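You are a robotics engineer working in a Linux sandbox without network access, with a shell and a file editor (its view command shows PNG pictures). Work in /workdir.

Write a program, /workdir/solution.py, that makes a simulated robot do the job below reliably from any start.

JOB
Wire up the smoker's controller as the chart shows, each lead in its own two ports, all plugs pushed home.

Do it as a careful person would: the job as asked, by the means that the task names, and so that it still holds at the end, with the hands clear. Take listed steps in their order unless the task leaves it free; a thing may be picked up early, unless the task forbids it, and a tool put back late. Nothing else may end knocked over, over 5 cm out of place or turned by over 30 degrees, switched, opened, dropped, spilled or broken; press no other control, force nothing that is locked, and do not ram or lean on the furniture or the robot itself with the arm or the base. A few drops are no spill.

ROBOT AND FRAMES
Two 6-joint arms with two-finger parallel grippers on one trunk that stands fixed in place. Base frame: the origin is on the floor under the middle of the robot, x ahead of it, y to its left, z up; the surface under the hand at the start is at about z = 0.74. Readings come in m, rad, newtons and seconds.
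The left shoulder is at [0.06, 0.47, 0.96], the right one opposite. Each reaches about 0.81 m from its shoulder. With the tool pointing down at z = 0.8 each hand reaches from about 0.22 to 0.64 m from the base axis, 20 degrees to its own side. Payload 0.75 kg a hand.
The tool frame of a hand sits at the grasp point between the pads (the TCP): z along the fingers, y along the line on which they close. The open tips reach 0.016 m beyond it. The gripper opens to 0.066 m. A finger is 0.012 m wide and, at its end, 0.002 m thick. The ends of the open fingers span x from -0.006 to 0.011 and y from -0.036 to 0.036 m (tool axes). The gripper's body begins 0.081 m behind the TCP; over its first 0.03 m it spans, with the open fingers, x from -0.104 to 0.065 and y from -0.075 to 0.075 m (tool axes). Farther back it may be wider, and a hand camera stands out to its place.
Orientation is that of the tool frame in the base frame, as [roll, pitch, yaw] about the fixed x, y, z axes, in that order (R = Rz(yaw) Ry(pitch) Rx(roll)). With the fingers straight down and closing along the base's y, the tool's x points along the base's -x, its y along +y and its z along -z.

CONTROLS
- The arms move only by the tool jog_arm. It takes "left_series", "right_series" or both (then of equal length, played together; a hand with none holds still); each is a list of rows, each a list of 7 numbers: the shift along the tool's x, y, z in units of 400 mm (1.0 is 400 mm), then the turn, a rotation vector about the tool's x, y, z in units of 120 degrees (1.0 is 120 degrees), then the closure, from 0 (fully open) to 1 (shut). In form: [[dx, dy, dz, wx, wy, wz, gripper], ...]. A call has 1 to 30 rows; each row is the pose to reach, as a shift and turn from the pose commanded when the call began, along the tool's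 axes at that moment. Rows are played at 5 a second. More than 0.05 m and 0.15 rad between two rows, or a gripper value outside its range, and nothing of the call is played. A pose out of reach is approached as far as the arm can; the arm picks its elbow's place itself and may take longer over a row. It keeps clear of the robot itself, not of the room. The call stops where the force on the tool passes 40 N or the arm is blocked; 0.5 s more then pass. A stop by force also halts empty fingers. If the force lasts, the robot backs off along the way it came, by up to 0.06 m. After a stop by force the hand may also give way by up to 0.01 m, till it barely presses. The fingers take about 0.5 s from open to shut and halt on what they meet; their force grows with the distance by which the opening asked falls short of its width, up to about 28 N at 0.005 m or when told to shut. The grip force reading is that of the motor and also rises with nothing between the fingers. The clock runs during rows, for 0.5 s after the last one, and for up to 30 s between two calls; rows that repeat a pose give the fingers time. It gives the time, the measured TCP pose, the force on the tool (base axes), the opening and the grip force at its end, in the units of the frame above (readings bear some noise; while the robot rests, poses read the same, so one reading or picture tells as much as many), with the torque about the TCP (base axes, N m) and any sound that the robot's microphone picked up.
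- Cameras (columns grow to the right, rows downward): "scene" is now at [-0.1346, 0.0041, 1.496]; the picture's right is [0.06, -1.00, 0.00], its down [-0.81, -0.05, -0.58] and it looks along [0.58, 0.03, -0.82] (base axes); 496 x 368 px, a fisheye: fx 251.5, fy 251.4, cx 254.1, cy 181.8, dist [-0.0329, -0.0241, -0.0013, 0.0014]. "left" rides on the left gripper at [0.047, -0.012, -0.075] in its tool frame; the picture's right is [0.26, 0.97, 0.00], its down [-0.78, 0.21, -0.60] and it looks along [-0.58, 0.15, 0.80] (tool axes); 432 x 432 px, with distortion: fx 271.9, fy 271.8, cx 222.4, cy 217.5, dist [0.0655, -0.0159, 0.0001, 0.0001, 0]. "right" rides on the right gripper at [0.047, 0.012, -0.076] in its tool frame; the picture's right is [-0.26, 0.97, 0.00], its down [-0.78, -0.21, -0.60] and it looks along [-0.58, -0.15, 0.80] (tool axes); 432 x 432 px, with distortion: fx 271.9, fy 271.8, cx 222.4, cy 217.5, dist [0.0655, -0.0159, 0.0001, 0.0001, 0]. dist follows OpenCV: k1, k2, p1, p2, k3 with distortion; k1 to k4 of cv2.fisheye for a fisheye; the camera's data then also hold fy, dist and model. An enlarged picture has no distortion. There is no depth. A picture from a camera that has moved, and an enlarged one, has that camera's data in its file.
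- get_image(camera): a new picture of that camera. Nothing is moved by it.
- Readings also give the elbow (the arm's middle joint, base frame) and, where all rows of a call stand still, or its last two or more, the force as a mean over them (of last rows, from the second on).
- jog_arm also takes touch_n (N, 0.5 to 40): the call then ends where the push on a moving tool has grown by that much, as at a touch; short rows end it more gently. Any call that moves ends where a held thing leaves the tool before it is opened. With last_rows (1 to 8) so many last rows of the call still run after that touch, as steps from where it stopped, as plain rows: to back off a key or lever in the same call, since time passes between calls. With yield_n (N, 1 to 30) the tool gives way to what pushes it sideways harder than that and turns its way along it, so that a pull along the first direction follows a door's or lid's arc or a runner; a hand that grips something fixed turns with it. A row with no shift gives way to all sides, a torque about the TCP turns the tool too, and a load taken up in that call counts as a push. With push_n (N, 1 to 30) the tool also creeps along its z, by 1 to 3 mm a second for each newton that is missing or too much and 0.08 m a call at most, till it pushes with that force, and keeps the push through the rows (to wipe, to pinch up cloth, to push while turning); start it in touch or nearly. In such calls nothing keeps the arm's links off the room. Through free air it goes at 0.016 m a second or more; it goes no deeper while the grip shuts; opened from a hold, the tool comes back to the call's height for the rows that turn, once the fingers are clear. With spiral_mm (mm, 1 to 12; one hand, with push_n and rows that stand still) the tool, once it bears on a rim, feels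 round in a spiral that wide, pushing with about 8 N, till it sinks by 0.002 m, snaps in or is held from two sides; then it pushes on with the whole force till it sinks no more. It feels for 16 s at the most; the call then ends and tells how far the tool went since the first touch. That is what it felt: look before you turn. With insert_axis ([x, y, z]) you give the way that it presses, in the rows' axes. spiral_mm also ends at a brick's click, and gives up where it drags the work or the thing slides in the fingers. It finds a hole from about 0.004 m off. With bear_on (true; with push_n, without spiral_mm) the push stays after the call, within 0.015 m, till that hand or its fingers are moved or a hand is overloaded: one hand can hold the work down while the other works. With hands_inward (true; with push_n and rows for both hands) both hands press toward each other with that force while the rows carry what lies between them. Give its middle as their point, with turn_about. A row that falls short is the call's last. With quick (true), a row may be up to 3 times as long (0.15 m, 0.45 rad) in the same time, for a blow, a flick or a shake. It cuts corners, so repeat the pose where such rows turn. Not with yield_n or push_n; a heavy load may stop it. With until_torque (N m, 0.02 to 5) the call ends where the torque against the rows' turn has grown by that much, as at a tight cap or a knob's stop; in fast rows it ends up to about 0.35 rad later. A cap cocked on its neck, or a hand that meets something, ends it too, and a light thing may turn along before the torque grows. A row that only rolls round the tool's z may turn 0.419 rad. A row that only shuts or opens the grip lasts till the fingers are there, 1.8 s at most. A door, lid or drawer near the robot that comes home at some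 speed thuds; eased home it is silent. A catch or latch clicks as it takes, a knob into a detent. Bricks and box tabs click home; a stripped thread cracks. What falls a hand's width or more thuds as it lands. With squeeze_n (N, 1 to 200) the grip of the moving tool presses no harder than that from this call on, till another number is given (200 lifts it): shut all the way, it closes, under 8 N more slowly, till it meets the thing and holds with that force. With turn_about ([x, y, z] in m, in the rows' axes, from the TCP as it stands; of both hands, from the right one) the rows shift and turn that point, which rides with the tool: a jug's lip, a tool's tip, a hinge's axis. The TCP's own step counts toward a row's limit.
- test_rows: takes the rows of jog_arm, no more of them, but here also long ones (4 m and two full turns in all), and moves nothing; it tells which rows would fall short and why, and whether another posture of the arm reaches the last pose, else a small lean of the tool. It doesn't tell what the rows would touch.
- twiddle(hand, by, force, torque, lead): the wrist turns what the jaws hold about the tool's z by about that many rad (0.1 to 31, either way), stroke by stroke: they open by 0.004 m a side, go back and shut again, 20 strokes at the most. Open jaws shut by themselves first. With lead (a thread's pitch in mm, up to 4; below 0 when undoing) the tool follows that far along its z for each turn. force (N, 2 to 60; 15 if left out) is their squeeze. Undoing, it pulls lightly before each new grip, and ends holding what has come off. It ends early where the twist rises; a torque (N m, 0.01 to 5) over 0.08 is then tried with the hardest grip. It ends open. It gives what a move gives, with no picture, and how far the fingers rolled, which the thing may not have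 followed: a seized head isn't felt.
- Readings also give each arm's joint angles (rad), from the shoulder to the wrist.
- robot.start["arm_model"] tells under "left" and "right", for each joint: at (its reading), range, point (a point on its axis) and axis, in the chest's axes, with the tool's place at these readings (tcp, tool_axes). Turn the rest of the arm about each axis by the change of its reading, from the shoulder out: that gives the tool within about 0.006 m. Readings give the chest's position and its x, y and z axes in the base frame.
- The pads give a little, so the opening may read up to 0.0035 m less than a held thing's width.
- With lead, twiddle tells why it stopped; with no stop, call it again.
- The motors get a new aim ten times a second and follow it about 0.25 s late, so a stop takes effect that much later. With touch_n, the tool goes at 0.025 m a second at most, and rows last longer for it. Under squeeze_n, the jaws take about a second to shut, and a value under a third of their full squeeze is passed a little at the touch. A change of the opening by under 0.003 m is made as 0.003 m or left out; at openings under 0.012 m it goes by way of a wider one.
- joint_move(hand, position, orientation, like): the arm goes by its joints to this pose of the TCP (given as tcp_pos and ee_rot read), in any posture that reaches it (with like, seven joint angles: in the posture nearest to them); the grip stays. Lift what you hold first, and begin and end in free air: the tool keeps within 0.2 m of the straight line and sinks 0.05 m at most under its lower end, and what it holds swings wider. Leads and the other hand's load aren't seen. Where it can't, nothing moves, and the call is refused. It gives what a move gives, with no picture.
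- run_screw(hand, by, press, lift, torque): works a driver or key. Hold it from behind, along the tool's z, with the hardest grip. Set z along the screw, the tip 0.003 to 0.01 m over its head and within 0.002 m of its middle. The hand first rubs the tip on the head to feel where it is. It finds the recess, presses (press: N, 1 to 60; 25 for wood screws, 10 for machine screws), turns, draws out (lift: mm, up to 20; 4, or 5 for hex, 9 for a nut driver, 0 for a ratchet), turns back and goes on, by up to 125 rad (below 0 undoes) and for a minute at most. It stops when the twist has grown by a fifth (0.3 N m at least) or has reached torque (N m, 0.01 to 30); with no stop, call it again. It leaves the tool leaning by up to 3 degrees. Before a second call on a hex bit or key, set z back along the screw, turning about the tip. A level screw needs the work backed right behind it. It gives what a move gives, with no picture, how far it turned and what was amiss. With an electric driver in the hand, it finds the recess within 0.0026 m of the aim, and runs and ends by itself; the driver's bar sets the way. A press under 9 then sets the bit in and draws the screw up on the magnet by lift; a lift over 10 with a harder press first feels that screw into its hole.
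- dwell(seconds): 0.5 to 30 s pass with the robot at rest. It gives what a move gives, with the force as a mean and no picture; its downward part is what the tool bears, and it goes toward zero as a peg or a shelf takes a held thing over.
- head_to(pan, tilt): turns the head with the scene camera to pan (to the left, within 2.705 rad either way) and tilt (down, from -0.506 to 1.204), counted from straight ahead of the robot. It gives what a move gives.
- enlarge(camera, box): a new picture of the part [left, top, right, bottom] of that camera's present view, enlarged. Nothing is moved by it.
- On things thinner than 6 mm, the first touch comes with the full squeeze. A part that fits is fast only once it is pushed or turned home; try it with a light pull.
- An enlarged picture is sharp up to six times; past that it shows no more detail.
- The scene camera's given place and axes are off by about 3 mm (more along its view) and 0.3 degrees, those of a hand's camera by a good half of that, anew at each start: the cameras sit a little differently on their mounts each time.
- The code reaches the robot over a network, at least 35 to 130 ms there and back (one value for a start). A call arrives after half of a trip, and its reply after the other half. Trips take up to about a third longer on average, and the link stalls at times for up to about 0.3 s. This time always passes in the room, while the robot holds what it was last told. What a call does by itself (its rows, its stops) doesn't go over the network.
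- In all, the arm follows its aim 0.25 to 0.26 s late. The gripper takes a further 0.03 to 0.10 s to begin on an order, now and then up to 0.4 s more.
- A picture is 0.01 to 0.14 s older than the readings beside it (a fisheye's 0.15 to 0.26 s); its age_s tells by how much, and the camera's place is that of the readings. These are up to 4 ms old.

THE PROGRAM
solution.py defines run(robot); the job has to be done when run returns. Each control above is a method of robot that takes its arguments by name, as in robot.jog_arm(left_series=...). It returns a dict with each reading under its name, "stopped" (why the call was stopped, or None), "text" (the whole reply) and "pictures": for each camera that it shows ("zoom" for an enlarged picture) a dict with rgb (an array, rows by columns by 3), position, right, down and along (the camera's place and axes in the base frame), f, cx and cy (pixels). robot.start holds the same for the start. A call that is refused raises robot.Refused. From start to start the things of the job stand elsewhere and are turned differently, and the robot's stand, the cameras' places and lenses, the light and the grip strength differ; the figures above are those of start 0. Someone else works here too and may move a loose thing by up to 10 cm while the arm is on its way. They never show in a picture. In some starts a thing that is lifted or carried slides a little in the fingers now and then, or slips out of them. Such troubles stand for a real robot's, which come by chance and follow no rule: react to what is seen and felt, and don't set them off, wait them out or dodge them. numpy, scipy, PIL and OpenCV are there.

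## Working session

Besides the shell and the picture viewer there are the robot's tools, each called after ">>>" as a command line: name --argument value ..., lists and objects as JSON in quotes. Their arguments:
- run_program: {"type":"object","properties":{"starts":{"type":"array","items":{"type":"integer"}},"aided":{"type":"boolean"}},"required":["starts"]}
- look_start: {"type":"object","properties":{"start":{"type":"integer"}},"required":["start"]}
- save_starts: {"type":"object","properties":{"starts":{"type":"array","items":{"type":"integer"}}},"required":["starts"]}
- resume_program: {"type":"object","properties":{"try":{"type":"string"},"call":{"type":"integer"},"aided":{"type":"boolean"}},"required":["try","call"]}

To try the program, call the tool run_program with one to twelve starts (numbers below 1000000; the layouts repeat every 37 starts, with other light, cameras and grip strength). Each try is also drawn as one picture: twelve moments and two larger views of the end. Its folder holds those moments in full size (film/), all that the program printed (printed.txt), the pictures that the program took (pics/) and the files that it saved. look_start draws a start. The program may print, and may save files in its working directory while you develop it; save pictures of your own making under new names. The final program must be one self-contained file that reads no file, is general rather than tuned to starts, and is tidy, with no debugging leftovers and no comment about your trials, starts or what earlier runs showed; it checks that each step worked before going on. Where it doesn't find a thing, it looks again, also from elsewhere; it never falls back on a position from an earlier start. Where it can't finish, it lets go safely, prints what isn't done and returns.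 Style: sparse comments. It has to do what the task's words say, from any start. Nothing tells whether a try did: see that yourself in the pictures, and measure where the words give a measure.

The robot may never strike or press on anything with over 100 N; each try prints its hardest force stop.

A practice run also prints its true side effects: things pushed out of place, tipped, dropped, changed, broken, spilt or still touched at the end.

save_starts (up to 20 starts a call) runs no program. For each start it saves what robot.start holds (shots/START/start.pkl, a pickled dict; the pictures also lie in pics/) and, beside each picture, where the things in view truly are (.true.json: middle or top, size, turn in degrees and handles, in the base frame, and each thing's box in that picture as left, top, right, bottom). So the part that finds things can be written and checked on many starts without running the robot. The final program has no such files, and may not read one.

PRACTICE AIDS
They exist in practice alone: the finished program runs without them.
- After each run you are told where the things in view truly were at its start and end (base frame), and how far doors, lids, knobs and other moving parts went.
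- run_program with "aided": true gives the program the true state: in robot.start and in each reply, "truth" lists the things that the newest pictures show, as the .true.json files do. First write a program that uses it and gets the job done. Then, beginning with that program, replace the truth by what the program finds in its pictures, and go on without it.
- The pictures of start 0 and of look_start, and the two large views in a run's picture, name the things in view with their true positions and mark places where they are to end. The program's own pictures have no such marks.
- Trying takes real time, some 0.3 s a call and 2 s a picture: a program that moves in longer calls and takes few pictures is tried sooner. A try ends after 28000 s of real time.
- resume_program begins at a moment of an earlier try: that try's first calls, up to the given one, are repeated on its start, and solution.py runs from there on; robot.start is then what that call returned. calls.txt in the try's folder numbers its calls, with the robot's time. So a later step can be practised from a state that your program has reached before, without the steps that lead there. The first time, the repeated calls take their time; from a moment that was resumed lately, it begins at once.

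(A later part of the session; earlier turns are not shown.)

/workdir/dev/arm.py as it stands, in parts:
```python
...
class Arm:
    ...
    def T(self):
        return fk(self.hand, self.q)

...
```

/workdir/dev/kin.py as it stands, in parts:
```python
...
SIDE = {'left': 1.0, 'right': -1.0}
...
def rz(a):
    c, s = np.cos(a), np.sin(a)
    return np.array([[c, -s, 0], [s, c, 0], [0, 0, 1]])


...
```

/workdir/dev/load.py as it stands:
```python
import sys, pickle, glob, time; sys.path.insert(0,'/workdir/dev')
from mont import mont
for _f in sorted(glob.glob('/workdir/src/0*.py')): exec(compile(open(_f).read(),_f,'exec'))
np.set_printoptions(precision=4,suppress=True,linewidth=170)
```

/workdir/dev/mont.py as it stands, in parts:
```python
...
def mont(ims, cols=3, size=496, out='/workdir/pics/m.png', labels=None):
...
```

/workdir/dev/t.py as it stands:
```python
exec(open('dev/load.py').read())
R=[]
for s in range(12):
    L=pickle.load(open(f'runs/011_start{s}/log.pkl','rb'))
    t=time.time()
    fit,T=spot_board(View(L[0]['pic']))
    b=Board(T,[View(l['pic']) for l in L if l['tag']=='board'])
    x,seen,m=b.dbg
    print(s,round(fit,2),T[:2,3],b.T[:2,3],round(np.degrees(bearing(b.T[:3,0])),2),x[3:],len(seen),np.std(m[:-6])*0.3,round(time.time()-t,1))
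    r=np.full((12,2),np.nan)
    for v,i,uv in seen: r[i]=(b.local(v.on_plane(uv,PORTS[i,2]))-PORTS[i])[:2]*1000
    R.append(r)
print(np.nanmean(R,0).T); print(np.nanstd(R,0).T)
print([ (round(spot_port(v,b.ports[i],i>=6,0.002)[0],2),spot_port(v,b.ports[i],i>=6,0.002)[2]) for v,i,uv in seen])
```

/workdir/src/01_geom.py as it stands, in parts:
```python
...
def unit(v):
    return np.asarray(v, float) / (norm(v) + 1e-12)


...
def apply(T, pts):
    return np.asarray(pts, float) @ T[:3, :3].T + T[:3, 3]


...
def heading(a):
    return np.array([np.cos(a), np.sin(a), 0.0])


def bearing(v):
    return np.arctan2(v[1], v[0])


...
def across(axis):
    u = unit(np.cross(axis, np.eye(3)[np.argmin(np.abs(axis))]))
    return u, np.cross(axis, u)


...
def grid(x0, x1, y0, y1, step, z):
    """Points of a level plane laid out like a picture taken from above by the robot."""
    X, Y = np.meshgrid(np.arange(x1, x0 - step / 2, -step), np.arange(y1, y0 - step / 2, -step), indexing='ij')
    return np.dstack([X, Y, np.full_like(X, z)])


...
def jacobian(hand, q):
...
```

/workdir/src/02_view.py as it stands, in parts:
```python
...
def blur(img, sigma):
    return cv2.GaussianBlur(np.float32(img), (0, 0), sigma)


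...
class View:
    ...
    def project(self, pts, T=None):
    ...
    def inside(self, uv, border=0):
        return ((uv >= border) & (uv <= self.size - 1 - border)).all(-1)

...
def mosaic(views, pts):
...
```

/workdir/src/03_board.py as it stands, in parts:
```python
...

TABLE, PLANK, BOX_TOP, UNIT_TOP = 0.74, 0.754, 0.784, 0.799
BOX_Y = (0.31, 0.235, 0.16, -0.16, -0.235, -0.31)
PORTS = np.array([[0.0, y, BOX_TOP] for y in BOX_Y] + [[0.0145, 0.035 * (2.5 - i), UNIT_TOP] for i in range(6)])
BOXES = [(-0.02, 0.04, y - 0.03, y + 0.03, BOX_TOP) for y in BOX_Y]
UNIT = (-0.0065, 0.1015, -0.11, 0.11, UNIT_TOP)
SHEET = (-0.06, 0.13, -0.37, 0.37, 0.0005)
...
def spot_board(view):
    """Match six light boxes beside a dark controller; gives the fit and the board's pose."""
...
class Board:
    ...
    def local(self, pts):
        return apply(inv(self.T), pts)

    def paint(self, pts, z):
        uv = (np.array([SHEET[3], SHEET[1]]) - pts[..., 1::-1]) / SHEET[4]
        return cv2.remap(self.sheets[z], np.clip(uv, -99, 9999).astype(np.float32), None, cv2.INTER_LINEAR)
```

View /workdir/pics/m.png

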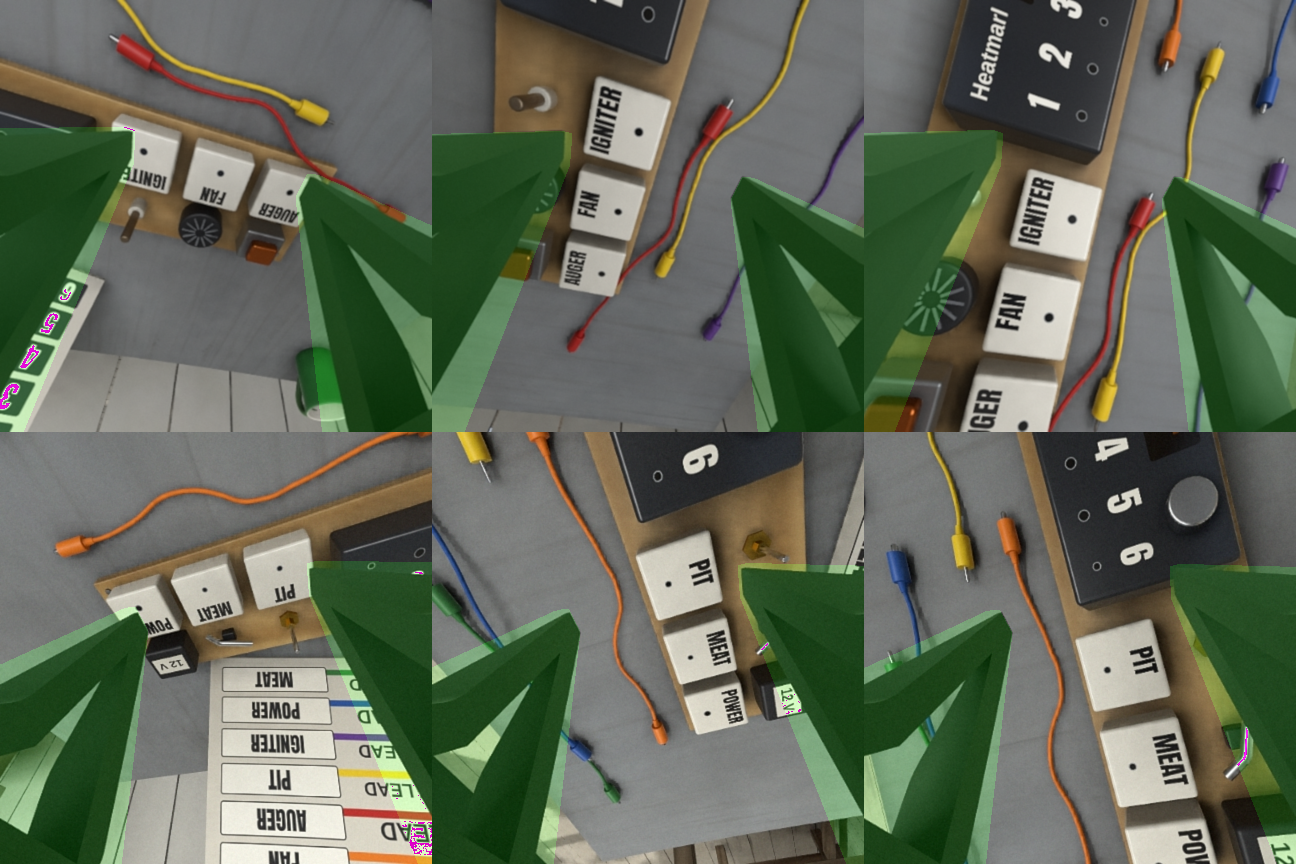

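```bash
cd /workdir; sed -i 's/0.784, 0.799/0.784, 0.8007/; s/\[\[0.0145, 0.035/[[0.0132, 0.035/; s/UNIT = (-0.0065, 0.1015/UNIT = (-0.008, 0.101/' src/03_board.py; python3 dev/t.py | tail -5 | head -4; python3 dev/t2.py | tail -6; python3 - <<'E'
exec(open('dev/load.py').read())
L=pickle.load(open('runs/008_start0/log.pkl','rb'))
M=pickle.load(open('runs/009_start0/log.pkl','rb'))
g=lambda l:(255*(l['pic']['rgb'][...,::-1]/255.)**0.7).astype(np.uint8)
mont([g(L[i]) for i in (1,2,4,8,9)]+[g(M[2])],3,520)
E
```

```text
[[-0.0809 -0.0052 -0.0202 -0.0565 -0.0424 -0.0181  0.0421  0.0238  0.0598  0.0046 -0.0041 -0.0424]
 [-0.0275  0.0188 -0.0566  0.0038  0.0146  0.0182 -0.0033  0.0108  0.0422 -0.0241 -0.0529 -0.0413]]
[[0.1428 0.0898 0.1043 0.0836 0.061  0.0448 0.1064 0.1097 0.0998 0.1125 0.1263 0.1049]
 [0.0473 0.059  0.0917 0.0819 0.035  0.0566 0.0633 0.0464 0.0524 0.0912 0.0999 0.0998]]
-0.002 44.22864076402562
-0.001 18.3922720144818
0 6.77105814678205
0.001 9.219950255599027
0.002 25.558822314056968
0.003 55.57625036717006
```

View /workdir/pics/m.png

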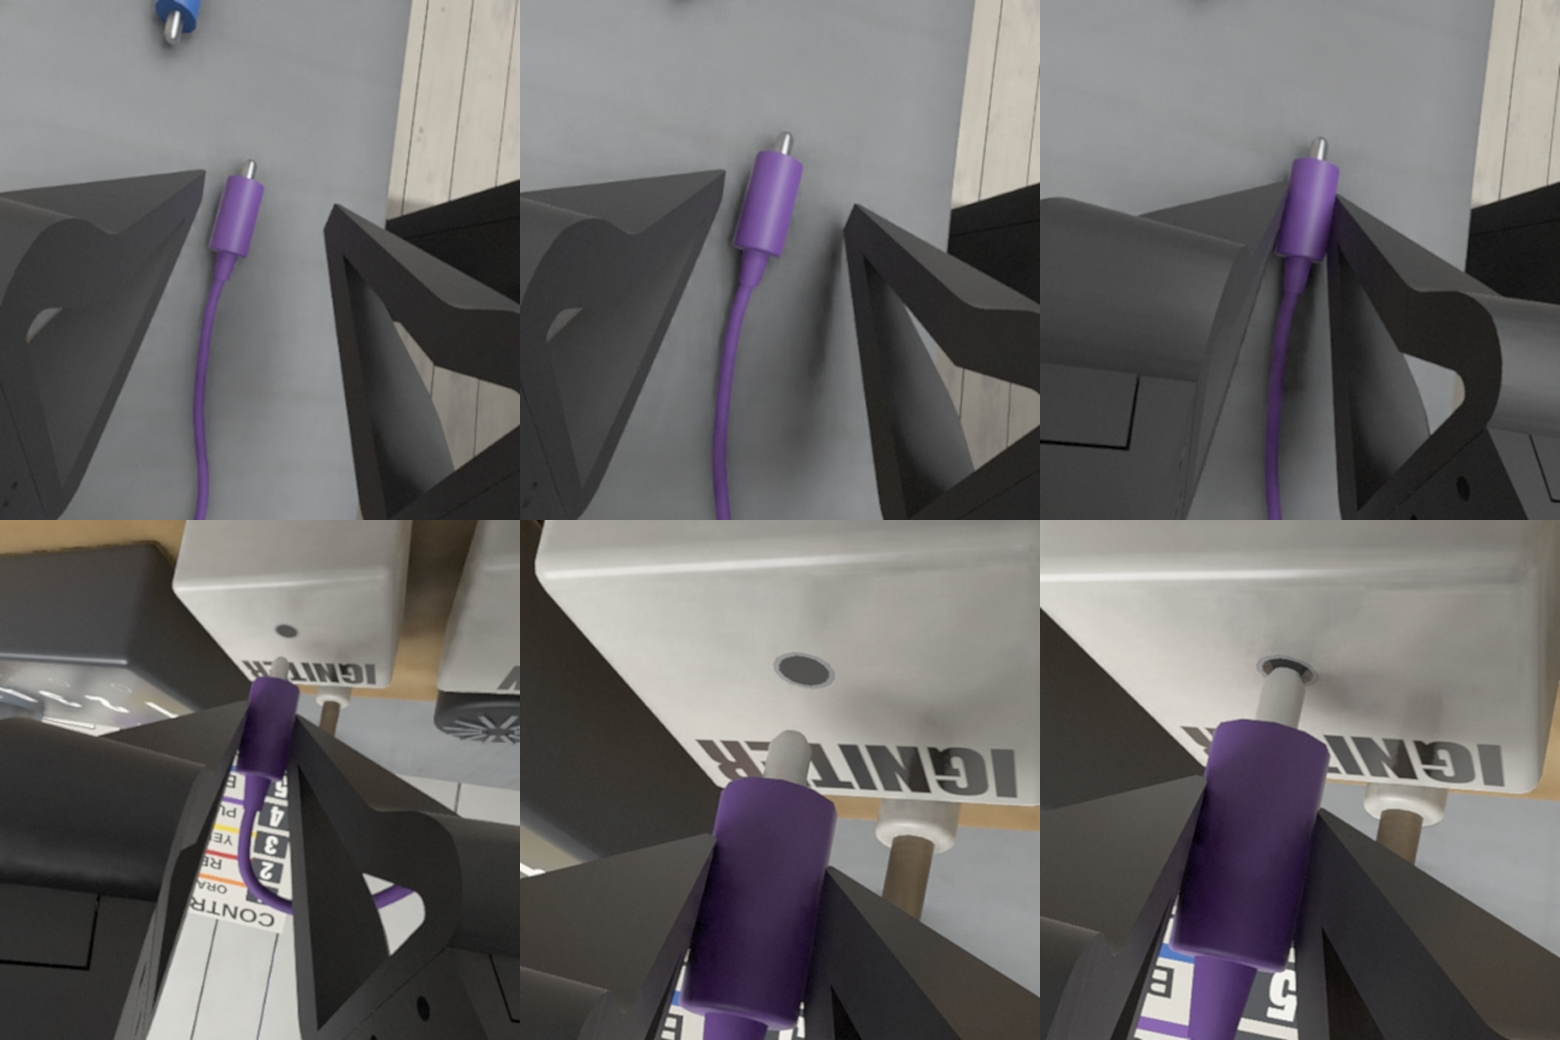

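```bash
cd /workdir; cat runs/009_start0/printed.txt | cut -c1-330; head -30 runs/007_start0/printed.txt | cut -c1-200; cat dev/e3.py
```

```text
   goto 0 [-0.8  2.2 -4.7] [9. 5. 8.] 
0.004 stopped=None time=29.7 tcp_pos=[0.4996, 0.1242, 0.8239] ee_rot=[3.105, 0.873, 2.564] force=[3.8, -3.7, 2.0] ft_torque=[0.0, 0.36, -0.11] gripper_width=0.0137 gripper_force=27.8
   goto 0 [-1.4  0.5 -6.2] [5. 8. 2.] 
0.008 stopped=None time=30.7 tcp_pos=[0.5002, 0.1259, 0.8214] ee_rot=[3.096, 0.873, 2.564] force=[-1.6, 0.3, 3.2] ft_torque=[0.02, -0.11, -0.02] gripper_width=0.0137 gripper_force=28.1
   goto 0 [-1.1  1.2 -4.1] [5. 7. 4.] 
0.012 stopped=None time=31.7 tcp_pos=[0.4999, 0.1252, 0.8154] ee_rot=[3.098, 0.872, 2.562] force=[-10.2, 7.4, 11.3] ft_torque=[0.13, 0.5, -0.06] gripper_width=0.0137 gripper_force=27.7
0 [  0.7  -0.8 -10.6] [  3.  28.   6.  -7. -12.  10.] stopped=None time=32.9 tcp_pos=[0.4995, 0.1256, 0.8127] ee_rot=[3.095, 0.866, 2.563] force=[-4.8, 4.5, 11.2] mean force=[-4.37, 3.64, 10.53] ft_torque=[-0.02, 0.18, -0.07] gripper_width=0.0137 gripper_force=27.8
1 [  0.8  -0.4 -11.7] [  4.  40.  15.  -5. -29.   7.] stopped=None time=34.1 tcp_pos=[0.4996, 0.126, 0.8116] ee_rot=[3.101, 0.864, 2.571] force=[3.9, -2.0, 10.8] mean force=[3.47, -1.41, 10.89] ft_torque=[-0.22, -0.36, 0.1] gripper_width=0.0137 gripper_force=28.2
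2 [ -1.5   1.  -15.9] [  6.  52.  23. -20. -29.  23.] stopped=None time=35.3 tcp_pos=[0.4973, 0.1274, 0.8075] ee_rot=[3.112, 0.845, 2.58] force=[6.1, -2.4, 13.8] mean force=[5.54, -1.29, 13.66] ft_torque=[-0.16, -0.59, 0.19] gripper_width=0.0137 gripper_force=28.4
3 [ -2.9   2.1 -18.4] [  9.  65.  31. -20. -30.  31.] stopped=None time=36.4 tcp_pos=[0.4959, 0.1285, 0.805] ee_rot=[3.117, 0.831, 2.578] force=[4.8, 0.3, 19.5] mean force=[5.8, -0.36, 19.0] ft_torque=[-0.17, -0.72, 0.32] gripper_width=0.0137 gripper_force=28.0 heard=snap
4 [ -4.9   3.3 -22.5] [ 11.  75.  38. -17. -35.  22.] stopped=None time=37.6 tcp_pos=[0.4939, 0.1297, 0.8009] ee_rot=[3.135, 0.817, 2.595] force=[13.3, -3.8, 21.7] mean force=[11.81, -2.5, 19.7] ft_torque=[-0.16, -0.39, 0.11] gripper_width=0.0137 gripper_force=27.8
5 [ -5.    3.8 -22.7] [ 11.  89.  46. -32. -50.  51.] stopped=None time=38.8 tcp_pos=[0.4938, 0.1302, 0.8007] ee_rot=[3.121, 0.814, 2.58] force=[11.1, -2.5, 24.9] mean force=[12.48, -2.77, 24.86] ft_torque=[-0.14, -1.22, 0.2] gripper_width=0.0137 gripper_force=28.0
time: 38.8
left_tcp_pos: [0.4938, 0.1302, 0.8007]
left_ee_rot: [3.121, 0.814, 2.58]
left_force: [11.1, -2.5, 24.9]
left_mean force: [12.48, -2.77, 24.86]
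left_ft_torque: [-0.14, -1.22, 0.2]
left_gripper_width: 0.0137
left_gripper_force: 28.0
left_joint angles: [0.71, 0.607, 0.0, 1.859, -2.36, 0.183, 2.471]
left_elbow: [0.2272, 0.326, 1.1721]
right_tcp_pos: [0.3316, -0.4619, 1.001]
right_ee_rot: [3.033, -0.042, -3.089]
right_force: [3.2, 0.8, -0.9]
right_mean force: [3.54, 0.2, -0.57]
right_ft_torque: [0.02, 0.04, 0.01]
right_gripper_width: 0.066
right_gripper_force: 0.0
right_joint angles: [-0.045, -0.234, 0.0, 2.026, 0.105, 1.401, -0.117]
right_elbow: [0.0487, -0.4689, 1.2661]
left joints allow a turn about the tool's z of: [5.585, -0.524]
chest position: [-0.0, -0.0002, 0.9598]
chest axes: [[1.0, 0.0, 0.0001], [0.0, 1.0, 0.0003], [-0.0001, -0.0003, 1.0]]
head pan, tilt: [0.002, 0.85]

def run(robot):
    import pickle
    b = Bot(robot)
    d = np.radians
    cmd = {h: b.T(h) for h in SIDE}
    out = []
    def send(paths, tag):
        args = {}
        n = max(len(p) for p in paths.values())
        for h, p in paths.items():
            p = (list(p) + [p[-1]] * n)[:n]
            rel = [inv(cmd[h]) @ T for T in p]
            args[h + '_series'] = [[*map(float, D[:3, 3] / 0.4), *map(float, rotv(D[:3, :3]) / 2.0944), 0.0] for D in rel]
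            cmd[h] = p[-1]
        r = b.take(robot.jog_arm(**args))
        out.append((tag, dict(cmd), {k: v for k, v in r.items() if k != 'pictures'}))
    for P, az, tilt, down in (([0.42, 0.15, 0.90], -20, 48, True), ([0.33, 0.2, 0.88], -90, 40, False)):
        q0 = {h: b.near(h, tool_lean([P[0], P[1] * SIDE[h], P[2]], SIDE[h] * d(az), d(tilt), down), b.q(h)) for h in SIDE}
        send({h: b.jpath(h, b.near(h, cmd[h], b.q(h)), q0[h]) for h in SIDE}, 'go')
        for k in range(2):
            send({h: [cmd[h]] for h in SIDE}, 'hold')
        seq = list(np.arange(1, 9)) + list(np.arange(7, -9, -1)) + list(np.arange(-7, 1))
        for k in seq:
            send({h: [fk(h, q0[h] + 0.004 * k)] * 2 for h in SIDE}, k)
        for rep in range(2):
            send({h: [fk(h, q0[h] + (-1) ** rep * a) for a in (0.022, 0.022, 0.003, -0.016, -0.016, 0.0, 0.012, 0.012, -0.007, -0.007, 0.004, 0.004, 0, 0)] for h in SIDE}, 'dither')
    pickle.dump(out, open('out.pkl', 'wb'))
```

```bash
cd /workdir; cat > dev/t2.py <<'E'
exec(open('dev/load.py').read())
O=pickle.load(open('runs/007_start0/out.pkl','rb'))
for h in SIDE:
  for part in (O[3:35],O[40:72]):
    S=[];Tq=[]
    for tag,cmd,r in part:
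        q=np.delete(np.array(r[h+'_joint angles']),2); c=min(ik(h,cmd[h]),key=lambda a:abs(a-q).sum())
        J=jacobian(h,q); S.append(c-q); Tq.append(-J.T@np.r_[r[h+'_mean force'],r[h+'_ft_torque']])
    S=np.array(S);Tq=np.array(Tq)
    print(h,q)
    for j in range(6):
        k,c=np.polyfit(S[:,j],Tq[:,j],1); print('  ',j,'kp %.0f zero at %.1f mrad; rms %.3f; slack %.1f..%.1f; torque %.2f..%.2f'%(k,-c/k*1000,np.std(Tq[:,j]-k*S[:,j]),S[:,j].min()*1000,S[:,j].max()*1000,Tq[:,j].min(),Tq[:,j].max()))
print(np.round(S.T*1000).astype(int))
E
python3 dev/t2.py
```

```text
Traceback (most recent call last):
  File "/workdir/dev/t2.py", line 8, in <module>
    J=jacobian(h,q); S.append(c-q); Tq.append(-J.T@np.r_[r[h+'_mean force'],r[h+'_ft_torque']])
                                                         ~^^^^^^^^^^^^^^^^^
KeyError: 'left_mean force'
```

```bash
cd /workdir; sed -i "s/r\[h+'_mean force'\]/r[h+'_force']/" dev/t2.py; python3 dev/t2.py
```

```text
left [ 0.881  0.222  2.079 -1.415  0.387  1.789]
   0 kp 52 zero at 3.0 mrad; rms 0.402; slack -7.4..6.6; torque -0.85..0.57
   1 kp 137 zero at 1.2 mrad; rms 0.570; slack -20.9..14.1; torque -3.36..1.60
   2 kp 218 zero at -1.3 mrad; rms 0.808; slack -13.3..7.7; torque -2.46..2.84
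   3 kp 9 zero at -4.6 mrad; rms 0.290; slack -23.8..11.3; torque -0.48..0.43
   4 kp 3 zero at -66.7 mrad; rms 0.261; slack -5.6..9.4; torque -0.40..0.79
   5 kp 1 zero at -0.2 mrad; rms 0.045; slack -15.2..20.9; torque -0.07..0.09
left [0.48  0.117 2.246 1.079 0.71  1.218]
   0 kp 214 zero at -1.9 mrad; rms 0.445; slack -6.1..3.9; torque -0.98..1.58
   1 kp 144 zero at 1.6 mrad; rms 0.644; slack -18.4..13.6; torque -3.48..1.59
   2 kp 317 zero at -2.5 mrad; rms 0.891; slack -12.0..5.0; torque -3.05..2.69
   3 kp 28 zero at -16.8 mrad; rms 0.394; slack -21.8..-6.8; torque -0.49..0.78
   4 kp 97 zero at -9.2 mrad; rms 0.578; slack -12.5..4.5; torque -0.87..2.04
   5 kp 8 zero at 8.4 mrad; rms 0.044; slack -0.4..22.6; torque -0.11..0.13
right [ 0.883  0.229  2.075 -1.419  0.391  1.782]
   0 kp 77 zero at 0.1 mrad; rms 0.348; slack -6.4..2.6; torque -0.95..0.94
   1 kp 143 zero at -1.3 mrad; rms 0.528; slack -25.9..14.1; torque -4.08..2.75
   2 kp 289 zero at 1.2 mrad; rms 1.081; slack -7.3..8.7; torque -2.98..2.62
   3 kp 13 zero at -4.3 mrad; rms 0.263; slack -28.7..18.3; torque -0.45..0.36
   4 kp 21 zero at -9.2 mrad; rms 0.316; slack -9.6..4.4; torque -0.41..1.01
   5 kp 3 zero at 10.2 mrad; rms 0.046; slack -17.2..31.8; torque -0.12..0.08
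right [0.483 0.115 2.243 1.066 0.709 1.225]
   0 kp 184 zero at -2.7 mrad; rms 0.415; slack -7.1..2.9; torque -0.99..1.71
   1 kp 132 zero at 0.9 mrad; rms 0.575; slack -22.4..15.6; torque -3.61..1.72
   2 kp 287 zero at -0.4 mrad; rms 1.074; slack -10.0..9.0; torque -3.04..3.05
   3 kp 16 zero at -8.4 mrad; rms 0.409; slack -12.8..3.2; torque -0.54..0.71
   4 kp 110 zero at -6.1 mrad; rms 0.643; slack -9.4..5.5; torque -1.09..2.23
   5 kp 5 zero at 5.4 mrad; rms 0.034; slack -6.4..15.6; torque -0.09..0.09
[[  2   1  -1   0   0   3   1   0  -4  -4  -3  -5  -4  -5  -3  -2  -3  -3  -7  -4  -3  -4  -2  -1   3   2   2   1   2  -1   1   0]
 [-14 -10  -4   0   4   8  12  16  12   6   2  -2  -6 -10 -14 -18 -18 -19 -16 -20 -18 -19 -18 -22 -16 -12  -8  -4   0   6  10  14]
 [  4   5   7   4   6   9   4   6   2  -2  -4  -8  -3  -6  -8  -5  -7  -6  -6  -4  -8  -6 -10  -6  -2   2   3   7   4   1   3   7]
 [ -4  -9   2  -4   0   2 -10  -1  -3   0  -4  -8   0  -4  -6  -5 -10   1   3   2  -4  -4 -10 -10  -8  -8  -9   2  -8 -13 -12   1]
 [  3   6   1   3   4  -1   3   3  -1  -5  -7  -2  -6   0  -4  -8  -6  -5  -6  -6  -7  -9  -4  -8  -4   0   2  -3   1   4   4  -1]
 [  7  11   3   8   0   2  12   0  -1   2   4   1  -3   2   7   8   8  -2  -6  -6   4   0   4   6  10   7  11   1   8  16  14   3]]
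```

```bash
cd /workdir; cat > dev/t2.py <<'E'
exec(open('dev/load.py').read())
import json
stats={}; ims=[]
for s in range(12):
    L=pickle.load(open(f'runs/011_start{s}/log.pkl','rb'))
    scene=View(L[0]['pic']); b=Board(spot_board(scene)[1],[View(l['pic']) for l in L if l['tag']=='board'])
    V=[View(l['pic']) for l in L if l['tag']=='table']
    for v in V+[scene]: v.T=v.given@b.camera_error
    px=scene.rgb.reshape(-1,3).astype(float); px=px[(px.min(1)>30)&(px.max(1)<245)]
    g=np.median(px/px.mean(1,keepdims=True),0)
    w=np.median(b.paint(PORTS[:6,None]+[[-0.01,0.015,0],[-0.01,-0.015,0]],BOX_TOP).reshape(-1,3),0)
    print(s,g,w/w.mean(),w.mean())
    tr=json.load(open(f'shots/{s}/pics/000_scene.true.json'))['things']
    def hsv(P):
        a=mosaic(V,P)[0]/(w/w.mean()); return np.median(cv2.cvtColor(np.float32(a/255),cv2.COLOR_RGB2HSV).reshape(-1,3),0)
    for t in tr:
        if t['name'].endswith('plug'): stats.setdefault(t['name'],[]).append(hsv(grid(-0.003,0.003,-0.003,0.003,0.001,0)+t['centre']))
    for y in (-0.3,-0.1,0.1,0.3):
        stats.setdefault('wood',[]).append(hsv(apply(b.T,grid(-0.036,-0.03,y,y+0.02,0.001,PLANK))))
        stats.setdefault('woodfront',[]).append(hsv(apply(b.T,grid(-0.05,-0.047,y,y+0.02,0.001,PLANK))))
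    if s in(6,7,11): ims.append(np.uint8(mosaic(V+[scene],grid(0.15,0.66,-0.75,0.75,0.001,0.7475))[0][...,::-1]))
for k,v in stats.items():
    v=np.array(v); v[:,0]=(v[:,0]+30)%360-30; print(k,np.percentile(v,[3,50,97],axis=0).T.round(2).tolist())
cv2.imwrite('pics/m.png',np.vstack(ims))
E
python3 dev/t2.py
```

```text
0 [1.0448 0.9942 0.9581] [1.0566 0.9946 0.9488] 185.5
1 [0.956  1.0095 1.0315] [0.9673 1.0164 1.0164] 173.16667
2 [1.0698 0.9961 0.932 ] [1.0822 1.0008 0.917 ] 208.83333
3 [1.0532 1.0131 0.932 ] [1.0514 1.0206 0.928 ] 226.83333
4 [0.9817 1.0043 1.0118] [0.992  1.0134 0.9946] 186.5
5 [1.015  1.0114 0.9704] [1.019  1.0166 0.9644] 210.5
6 [1.0475 1.0052 0.9459] [1.0568 1.0117 0.9316] 199.66667
7 [0.9821 1.0177 0.9977] [0.9917 1.0166 0.9917] 241.0
8 [1.0602 1.0143 0.9241] [1.0685 1.02   0.9115] 216.66667
9 [1.0866 1.0055 0.9058] [1.0704 1.0122 0.9174] 232.16667
10 [1.0462 1.0036 0.9487] [1.0591 1.0081 0.9328] 205.83333
11 [1.0491 0.9911 0.9582] [1.059  0.9948 0.9462] 226.16667
red plug [[-4.07, 0.75, 105.73], [0.53, 0.7, 0.74], [0.32, 0.63, 0.84]]
orange plug [[23.45, 24.44, 26.46], [0.63, 0.73, 0.75], [0.61, 0.81, 0.92]]
purple plug [[257.58, 263.61, 266.72], [0.37, 0.53, 0.57], [0.3, 0.45, 0.68]]
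yellow plug [[48.42, 49.47, 52.59], [0.59, 0.71, 0.74], [0.48, 0.82, 0.97]]
green plug [[125.99, 130.53, 137.0], [0.3, 0.48, 0.52], [0.24, 0.45, 0.59]]
blue plug [[220.26, 221.51, 221.91], [0.58, 0.69, 0.73], [0.44, 0.57, 0.83]]
wood [[31.28, 33.67, 35.49], [0.39, 0.43, 0.48], [0.32, 0.4, 0.57]]
woodfront [[23.1, 223.22, 257.07], [0.03, 0.07, 0.57], [0.34, 0.45, 0.76]]
```

View /workdir/pics/m.png

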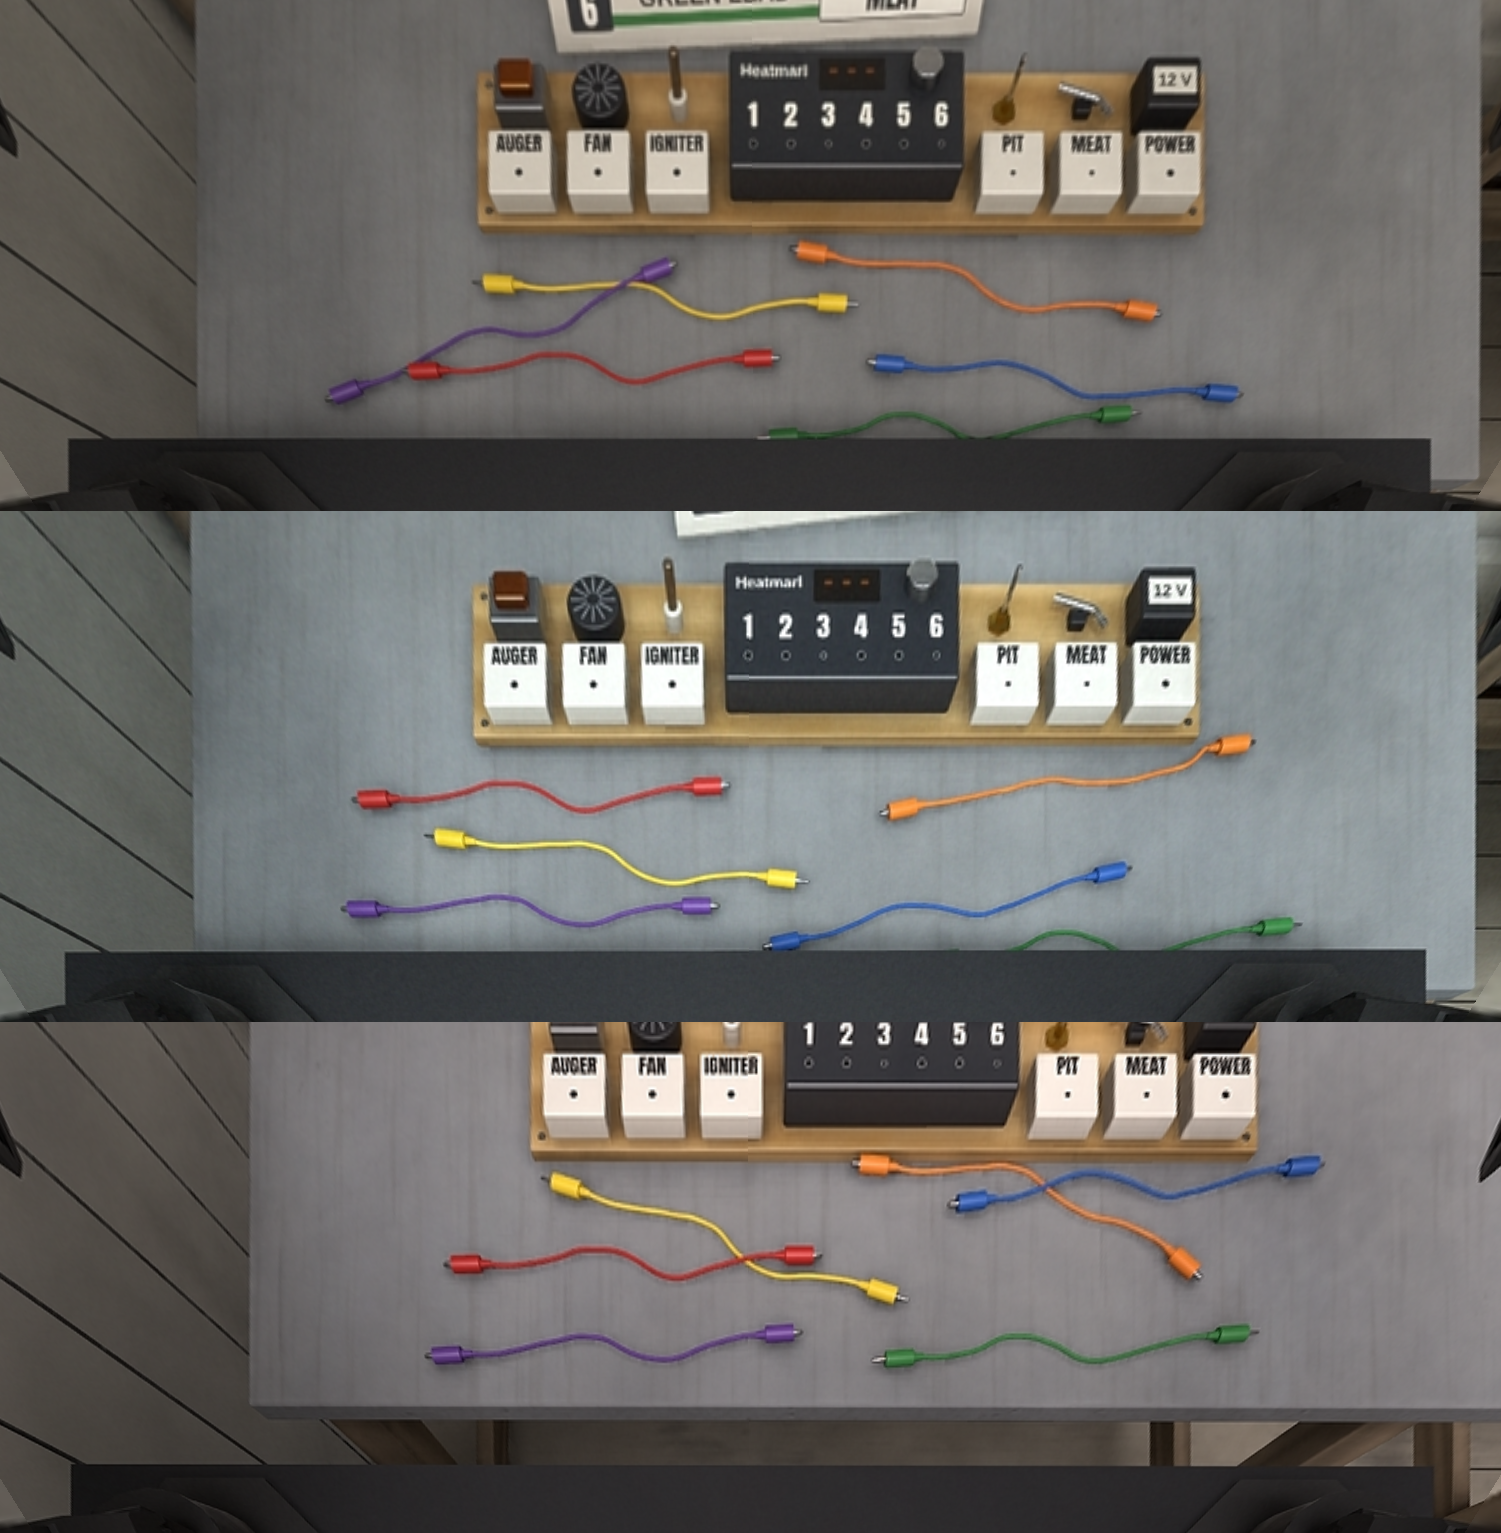

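```bash
cd /workdir; ls runs/011_start7/film; python3 - <<'E'
import cv2,glob
f=sorted(glob.glob('/workdir/runs/011_start7/film/*'))
for x in f[-3:]: print(x,cv2.imread(x).shape)
print(cv2.imread('/workdir/runs/011_start7/film.png').shape)
E
```

```text
00_0s.png
01_0s.png
02_0s.png
03_4s.png
04_4s.png
05_4s.png
06_4s.png
07_4s.png
08_4s.png
09_5s.png
10_5s.png
11_5s.png
/workdir/runs/011_start7/film/09_5s.png (400, 640, 3)
/workdir/runs/011_start7/film/10_5s.png (400, 640, 3)
/workdir/runs/011_start7/film/11_5s.png (400, 640, 3)
(1000, 1280, 3)
```

View /workdir/runs/011_start7/film.png

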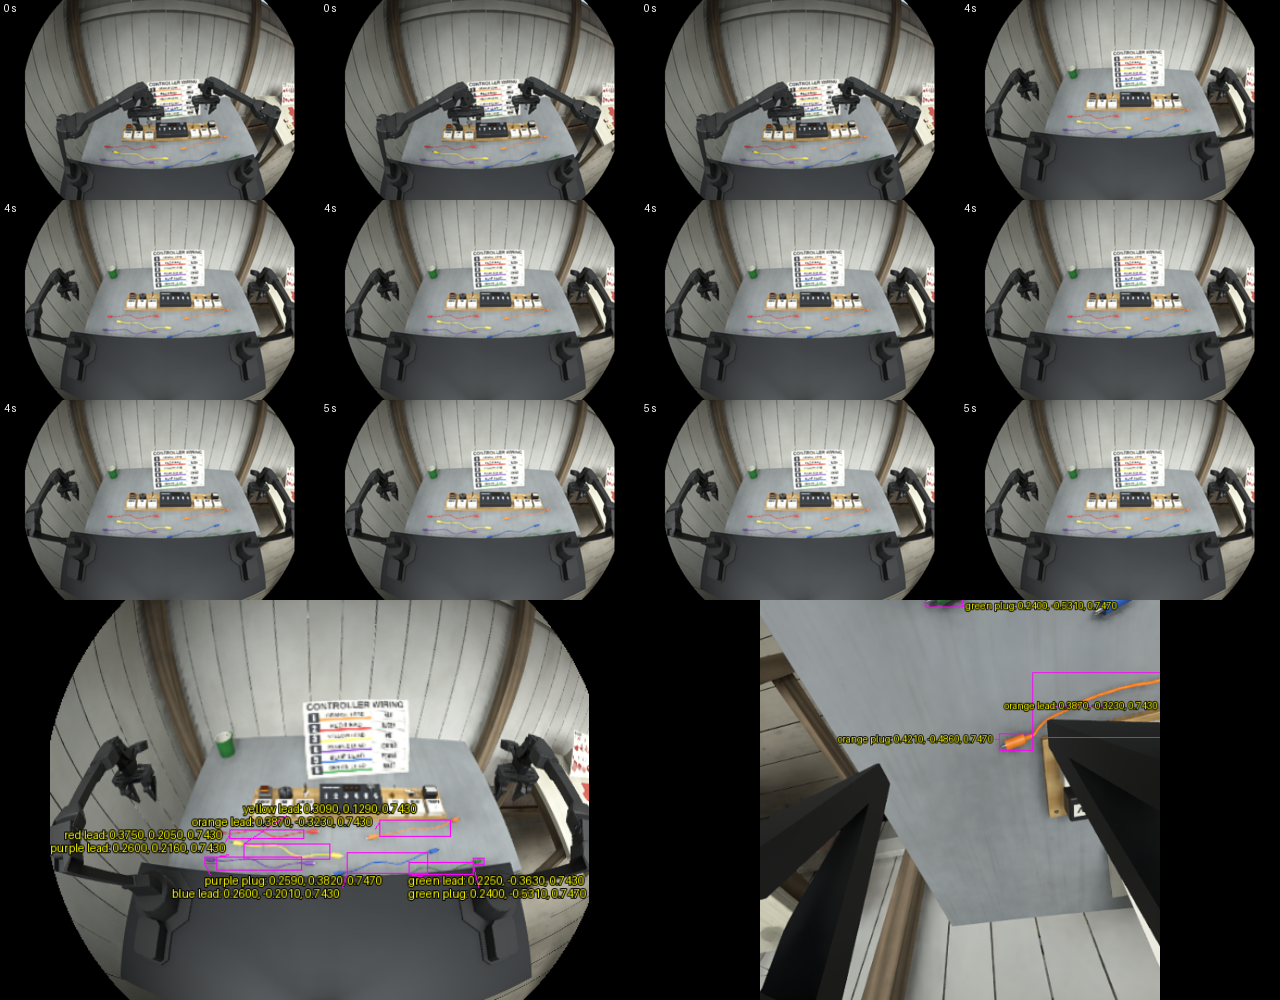

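```bash
cd /workdir; cat > src/05_plugs.py <<'E'

# Plugs

RADIUS, BODY, RELIEF = 0.0075, 0.028, 0.01
LYING = TABLE + RADIUS
COLOURS = {'red': (-1, 12, 0.35), 'orange': (22, 8, 0.5), 'yellow': (50, 9, 0.42),
           'green': (130, 35, 0.22), 'blue': (221, 16, 0.35), 'purple': (266, 24, 0.25)}


def white_point(rgb):
    px = rgb.reshape(-1, 3).astype(np.float32)
    px = px[(px.min(1) > 30) & (px.max(1) < 245)]
    return np.median(px / px.mean(1, keepdims=True), 0)


def colour_map(rgb, colour):
    hue, width, least = COLOURS[colour]
    h, s, v = cv2.split(cv2.cvtColor(blur(rgb, 0.7) / 255, cv2.COLOR_RGB2HSV))
    off = np.abs((h - hue + 180) % 360 - 180)
    return np.clip((width - off) / 3 + 0.5, 0, 1) * np.clip((s - least) / 0.12 + 0.5, 0, 1) * np.clip(s * v / 0.025 - 0.7, 0, 1)


class Plug:
    def __init__(self, colour, centre, axis, fit=0.0):
        self.colour, self.centre, self.axis, self.fit = colour, np.array(centre, float), unit(axis), fit

    @property
    def face(self):
        return self.centre + self.axis * BODY / 2

    def moved(self, T):
        return Plug(self.colour, apply(T, self.centre), T[:3, :3] @ self.axis, self.fit)

    def rims(self):
        u, v = across(self.axis)
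        a = np.linspace(0, 2 * np.pi, 36, endpoint=False)[:, None]
        ring = np.cos(a) * u + np.sin(a) * v
        return np.vstack([self.face - self.axis * s + ring * (0.99 * RADIUS - r)
                          for s, r in ((0, 0), (BODY - 0.001, 0), (BODY, 0.001))])


def plug_patterns():
    """What a lying plug looks like from above at 1 mm a cell, for every turn."""
    cells = grid(-0.03, 0.03, -0.03, 0.03, 0.001, 0)
    out = []
    for turn in rad(np.arange(0, 360, 6)):
        s, t = np.moveaxis(np.abs(cells @ rz(turn))[..., :2], 2, 0)
        ahead = (cells @ rz(turn))[..., 0]
        body = (s < 0.013) & (t < 0.0065)
        tail = (ahead < -0.017) & (s < 0.027) & (t < 0.0025)
        flanks = (s < 0.013) & (t > 0.0105) & (t < 0.014)
        nose = (ahead > 0.018) & (s < 0.027) & (t < 0.005)
        shoulders = (ahead < -0.019) & (s < 0.027) & (t > 0.006) & (t < 0.009)
        parts = ((body, 0.8), (tail, 0.2), (flanks, -0.4), (nose, -0.2), (shoulders, -0.1))
        out.append((turn, np.float32(sum(w * m / m.sum() for m, w in parts))))
    return out


PATTERNS = plug_patterns()


def spot_plugs(mask, cells, colour):
    """Plugs in a colour mask of a level plane sampled at 1 mm, the clearest first."""
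    mask = np.pad(np.float32(mask), 38)
    thick, found = blur(mask, 4.5), []
    for r, c in np.argwhere((thick == ndimage.maximum_filter(thick, 9)) & (thick > 0.5)):
        crop = mask[max(r - 38, 0):r + 39, max(c - 38, 0):c + 39]
        if crop.shape != (77, 77):
            continue
        scores = [cv2.matchTemplate(crop, pattern, cv2.TM_CCORR) for _, pattern in PATTERNS]
        k = int(np.argmax([s.max() for s in scores]))
        dr, dc = np.unravel_index(scores[k].argmax(), scores[k].shape)
        centre = cells[0, 0] - np.array([r + dr - 46, c + dc - 46, 0]) * 0.001
        found.append(Plug(colour, centre, heading(PATTERNS[k][0]), scores[k].max()))
    kept = []
    for p in sorted(found, key=lambda p: -p.fit):
        if p.fit > 0.5 and all(norm(p.centre - k.centre) > 0.015 for k in kept):
            kept.append(p)
    return kept


def outline(uv):
    order = cv2.convexHull(np.float32(uv), returnPoints=False).ravel()
    edges = np.roll(uv[order], -1, 0) - uv[order]
    order, edges = order[norm(edges, axis=1) > 1e-3], edges[norm(edges, axis=1) > 1e-3]
    normals = edges[:, ::-1] * [1, -1] / norm(edges, axis=1, keepdims=True)
    return order, edges, normals * np.sign(np.sum(normals * (uv[order] - uv.mean(0))))


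def beyond(uv, pts):
    """How far pixels lie outside the convex outline of others."""
    order, _, normals = outline(uv)
    return (pts @ normals.T - (normals * uv[order]).sum(1)).max(1)


def plug_edges(view, plug, mask, img, reach):
    rims = plug.rims()
    uv = view.project(rims)
    order, edges, normals = outline(uv)
    run = np.r_[0, np.cumsum(norm(edges, axis=1))]
    at = np.linspace(0, run[-1], 160, endpoint=False)
    k = np.searchsorted(run, at, 'right') - 1
    t = ((at - run[k]) / (run[k + 1] - run[k]))[:, None]
    pts, normals = uv[order[k]] + edges[k] * t, normals[k]
    scale = view.f / norm(plug.centre - view.eye)
    stride = max(0.5, scale * 0.00005)
    steps = np.arange(-1, 1.001, 1 / (round(max(reach * scale, 2) / stride) + 5))
    steps = steps / (steps[1] - steps[0]) * stride
    lines = np.float32(pts[:, None] + normals[:, None] * steps[:, None])
    inner, colours = (cv2.remap(a, lines, None, cv2.INTER_LINEAR) for a in (mask, img))
    change = norm(colours[:, 7:-3] - colours[:, 3:-7], axis=2)
    score = np.sqrt(change) * np.clip(2 * (inner[:, :-10] - inner[:, 10:]), 0, 1)
    j = np.clip(score.argmax(1), 1, score.shape[1] - 2)
    a, b, c = (score[np.arange(len(j)), j + d] for d in (-1, 0, 1))
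    offset = steps[5 + j] + stride * np.clip(0.5 * (a - c) / np.minimum(a - 2 * b + c, -1e-9), -1, 1)
    tail = plug.centre - plug.axis * BODY / 2
    u, v = across(plug.axis)
    neck = view.project(np.array([tail - plug.axis * s + 0.0048 * (np.cos(a) * u + np.sin(a) * v)
                                  for s in (-0.002, RELIEF) for a in np.arange(0, 6.2, 0.52)]))
    ok = (b > 2.5) & view.inside(lines).all(1) & (beyond(neck, pts) > 0)
    return (pts + normals * offset[:, None])[ok]


def fit_plug(view, plug, prior, reaches=(0.004, 0.002, 0.0008, 0.0005)):
    """Lay the body's outline on the picture; the result's fit is the share of it that is seen."""
    mask, img = colour_map(view.rgb / view.white, plug.colour), blur(view.rgb, 0.7)
    u, v = across(plug.axis)
    scale = view.f / norm(plug.centre - view.eye)

    def placed(x):
        return Plug(plug.colour, plug.centre + x[:3], plug.axis + u * x[3] + v * x[4])

    x = np.zeros(5)
    for reach in reaches:
        edge = plug_edges(view, placed(x), mask, img, reach)
        if len(edge) < 30:
            return Plug(plug.colour, plug.centre, plug.axis, 0.0)
        sigma = 0.3 + scale * (0.0001 + 0.1 * reach)

        def misfit(x):
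            off = beyond(view.project(placed(x).rims()), edge) / sigma
            return np.r_[np.sign(off) * np.sqrt(np.log1p(off ** 2)) * 0.5, prior(placed(x))]

        x = least_squares(misfit, x, x_scale=[0.001] * 3 + [0.03] * 2, max_nfev=15).x
    result = placed(x)
    view.dbg = edge
    result.fit = np.sum(np.abs(beyond(view.project(result.rims()), edge)) < 0.6 + scale * 0.0003) / 160
    return result

E
cat > dev/t2.py <<'E'
exec(open('dev/load.py').read())
import json
ims=[];E=[]
for s in range(12):
    L=pickle.load(open(f'runs/011_start{s}/log.pkl','rb'))
    scene=View(L[0]['pic']); b=Board(spot_board(scene)[1],[View(l['pic']) for l in L if l['tag']=='board'])
    V=[View(l['pic']) for l in L if l['tag']=='table']
    for v in V+[scene]: v.T=v.given@b.camera_error
    w=white_point(scene.rgb)
    tr=json.load(open(f'shots/{s}/pics/000_scene.true.json'))['things']
    t0=time.time()
    cells=grid(0.15,b.T[0,3]+0.12,-0.75,0.75,0.001,LYING); img=mosaic(V+[scene],cells)[0]/w
    line=''
    for c in COLOURS:
        P=spot_plugs(colour_map(img,c),cells,c); line+=' | '+c[0]+' '+' '.join('%.2f'%p.fit for p in P)
        for p in P:
            T=[t for t in tr if t['name']==c+' plug' and norm(np.array(t['centre'])-p.centre)<0.03]
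            if T: E.append(np.r_[(p.centre-T[0]['centre'])[:2]*1000,(np.degrees(bearing(p.axis))-T[0]['yaw'])%180-90])
            if len(P)>2 and p is P[2]: line+=str(b.local(p.centre)[:2].round(3))
    print(s,line,'%.1f'%(time.time()-t0))
E=np.array(E); print(E.mean(0),E.std(0),np.abs(E).max(0))
E
python3 dev/t2.py
```

```text
0  | r 1.00 0.99 0.64 0.60 0.58 0.58[-0.067  0.255] | o 1.00 0.98 0.80[0.114 0.323] | y 1.00 0.98 0.67 0.62 0.61[-0.08   0.246] | g 1.00 1.00 0.59 0.56[-0.177 -0.261] | b 1.00 1.00 0.60 0.60 0.57 0.57 0.56 0.55 0.55[-0.181 -0.188] | p 1.00 1.00 0.56 0.56 0.55 0.55[-0.177  0.345] 1.8
1  | r 1.00 0.99 0.69 0.54[-0.037  0.216] | o 1.00 0.99 0.74[0.114 0.323] | y 1.00 1.00 0.57 0.56[-0.109  0.333] | g 1.00 1.00 0.56[-0.218 -0.096] | b 1.00 0.99 0.60 0.56 0.55 0.55[-0.081 -0.18 ] | p 1.00 1.00 0.57 0.57 0.56[-0.194  0.225] 1.6
2  | r 1.00 1.00 0.57 0.56 0.55[-0.148  0.091] | o 1.00 0.99 0.61[0.113 0.326] | y 0.99 0.97 0.73 0.70 0.66 0.61 0.59 0.57 0.56[-0.035  0.268] | g 1.00 1.00 | b 1.00 1.00 0.59 0.58 0.54[-0.07  -0.106] | p 0.99 0.99 0.59 0.58 0.58 0.54[-0.08   0.218] 1.7
3  | r 1.00 1.00 | o 1.00 0.97 0.71[0.114 0.323] | y 0.98 0.92 0.61 0.58 0.56[-0.05   0.136] | g 1.00 1.00 | b 1.00 0.99 | p 1.00 1.00 0.57 0.56[-0.09   0.059] 1.3
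4  | r 0.99 0.99 0.69 0.63 0.62 0.61 0.60 0.57[-0.048  0.254] | o 1.00 1.00 0.69[0.114 0.326] | y 1.00 0.99 0.61 0.60 0.59 0.58 0.55[-0.093  0.285] | g 1.00 1.00 0.57 0.57 0.56 0.55[-0.125 -0.225] | b 1.00 1.00 0.58 0.58 0.54[-0.222 -0.272] | p 1.00 1.00 0.59 0.59 0.58 0.58 0.57 0.53[-0.153  0.117] 1.7
5  | r 1.00 1.00 | o 1.00 0.99 0.73[0.114 0.323] | y 0.99 0.89 0.56[-0.052  0.058] | g 1.00 1.00 | b 1.00 1.00 | p 1.00 1.00 0.56 0.55[-0.221  0.321] 1.2
6  | r 1.00 1.00 | o 1.00 1.00 0.77[0.113 0.32 ] | y 1.00 1.00 0.60 0.59 0.57[-0.088  0.29 ] | g 1.00 0.87 | b 1.00 1.00 | p 1.00 0.98 0.57 0.57[-0.096  0.243] 1.3
7  | r 1.00 1.00 0.57[-0.086  0.43 ] | o 1.00 0.99 0.58[0.114 0.321] | y 1.00 0.99 | g 1.00 | b 1.00 1.00 | p 1.00 1.00 1.1
8  | r 1.00 0.99 | o 1.00 1.00 0.89 0.76 0.69[0.113 0.325] | y 1.00 0.99 0.63 0.60 0.58 0.53[-0.08   0.332] | g 1.00 0.68 0.55[-0.237 -0.323] | b 1.00 0.99 | p 1.00 1.00 1.1
9  | r 1.00 1.00 | o 1.00 0.89 0.65[0.114 0.323] | y 0.99 0.94 | g 1.00 1.00 | b 1.00 0.99 0.59 0.57 0.56 0.52[-0.049 -0.274] | p 1.00 1.00 1.1
10  | r 0.99 0.87 0.56 0.54[-0.121  0.147] | o 1.00 0.99 0.85[0.114 0.323] | y 1.00 1.00 0.64 0.63 0.62 0.61 0.60[-0.134  0.15 ] | g 1.00 1.00 0.58 0.56[-0.191 -0.159] | b 1.00 1.00 0.58 0.57 0.55[-0.192 -0.197] | p 1.00 1.00 0.57 0.55[-0.144  0.337] 1.4
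11  | r 1.00 1.00 0.57 0.56[-0.148  0.21 ] | o 0.99 0.87 0.60 0.55[-0.035 -0.113] | y 1.00 0.98 0.53[-0.147  0.111] | g 1.00 1.00 0.57[-0.206 -0.127] | b 1.00 0.98 0.65 0.65 0.63 0.63 0.62 0.55 0.53[-0.043 -0.207] | p 1.00 1.00 0.57 0.57 0.55[-0.206  0.302] 1.5
[ 1.9064  0.3934 -4.5246] [4.0252 4.8528 7.2578] [10.2719 28.     25.    ]
```

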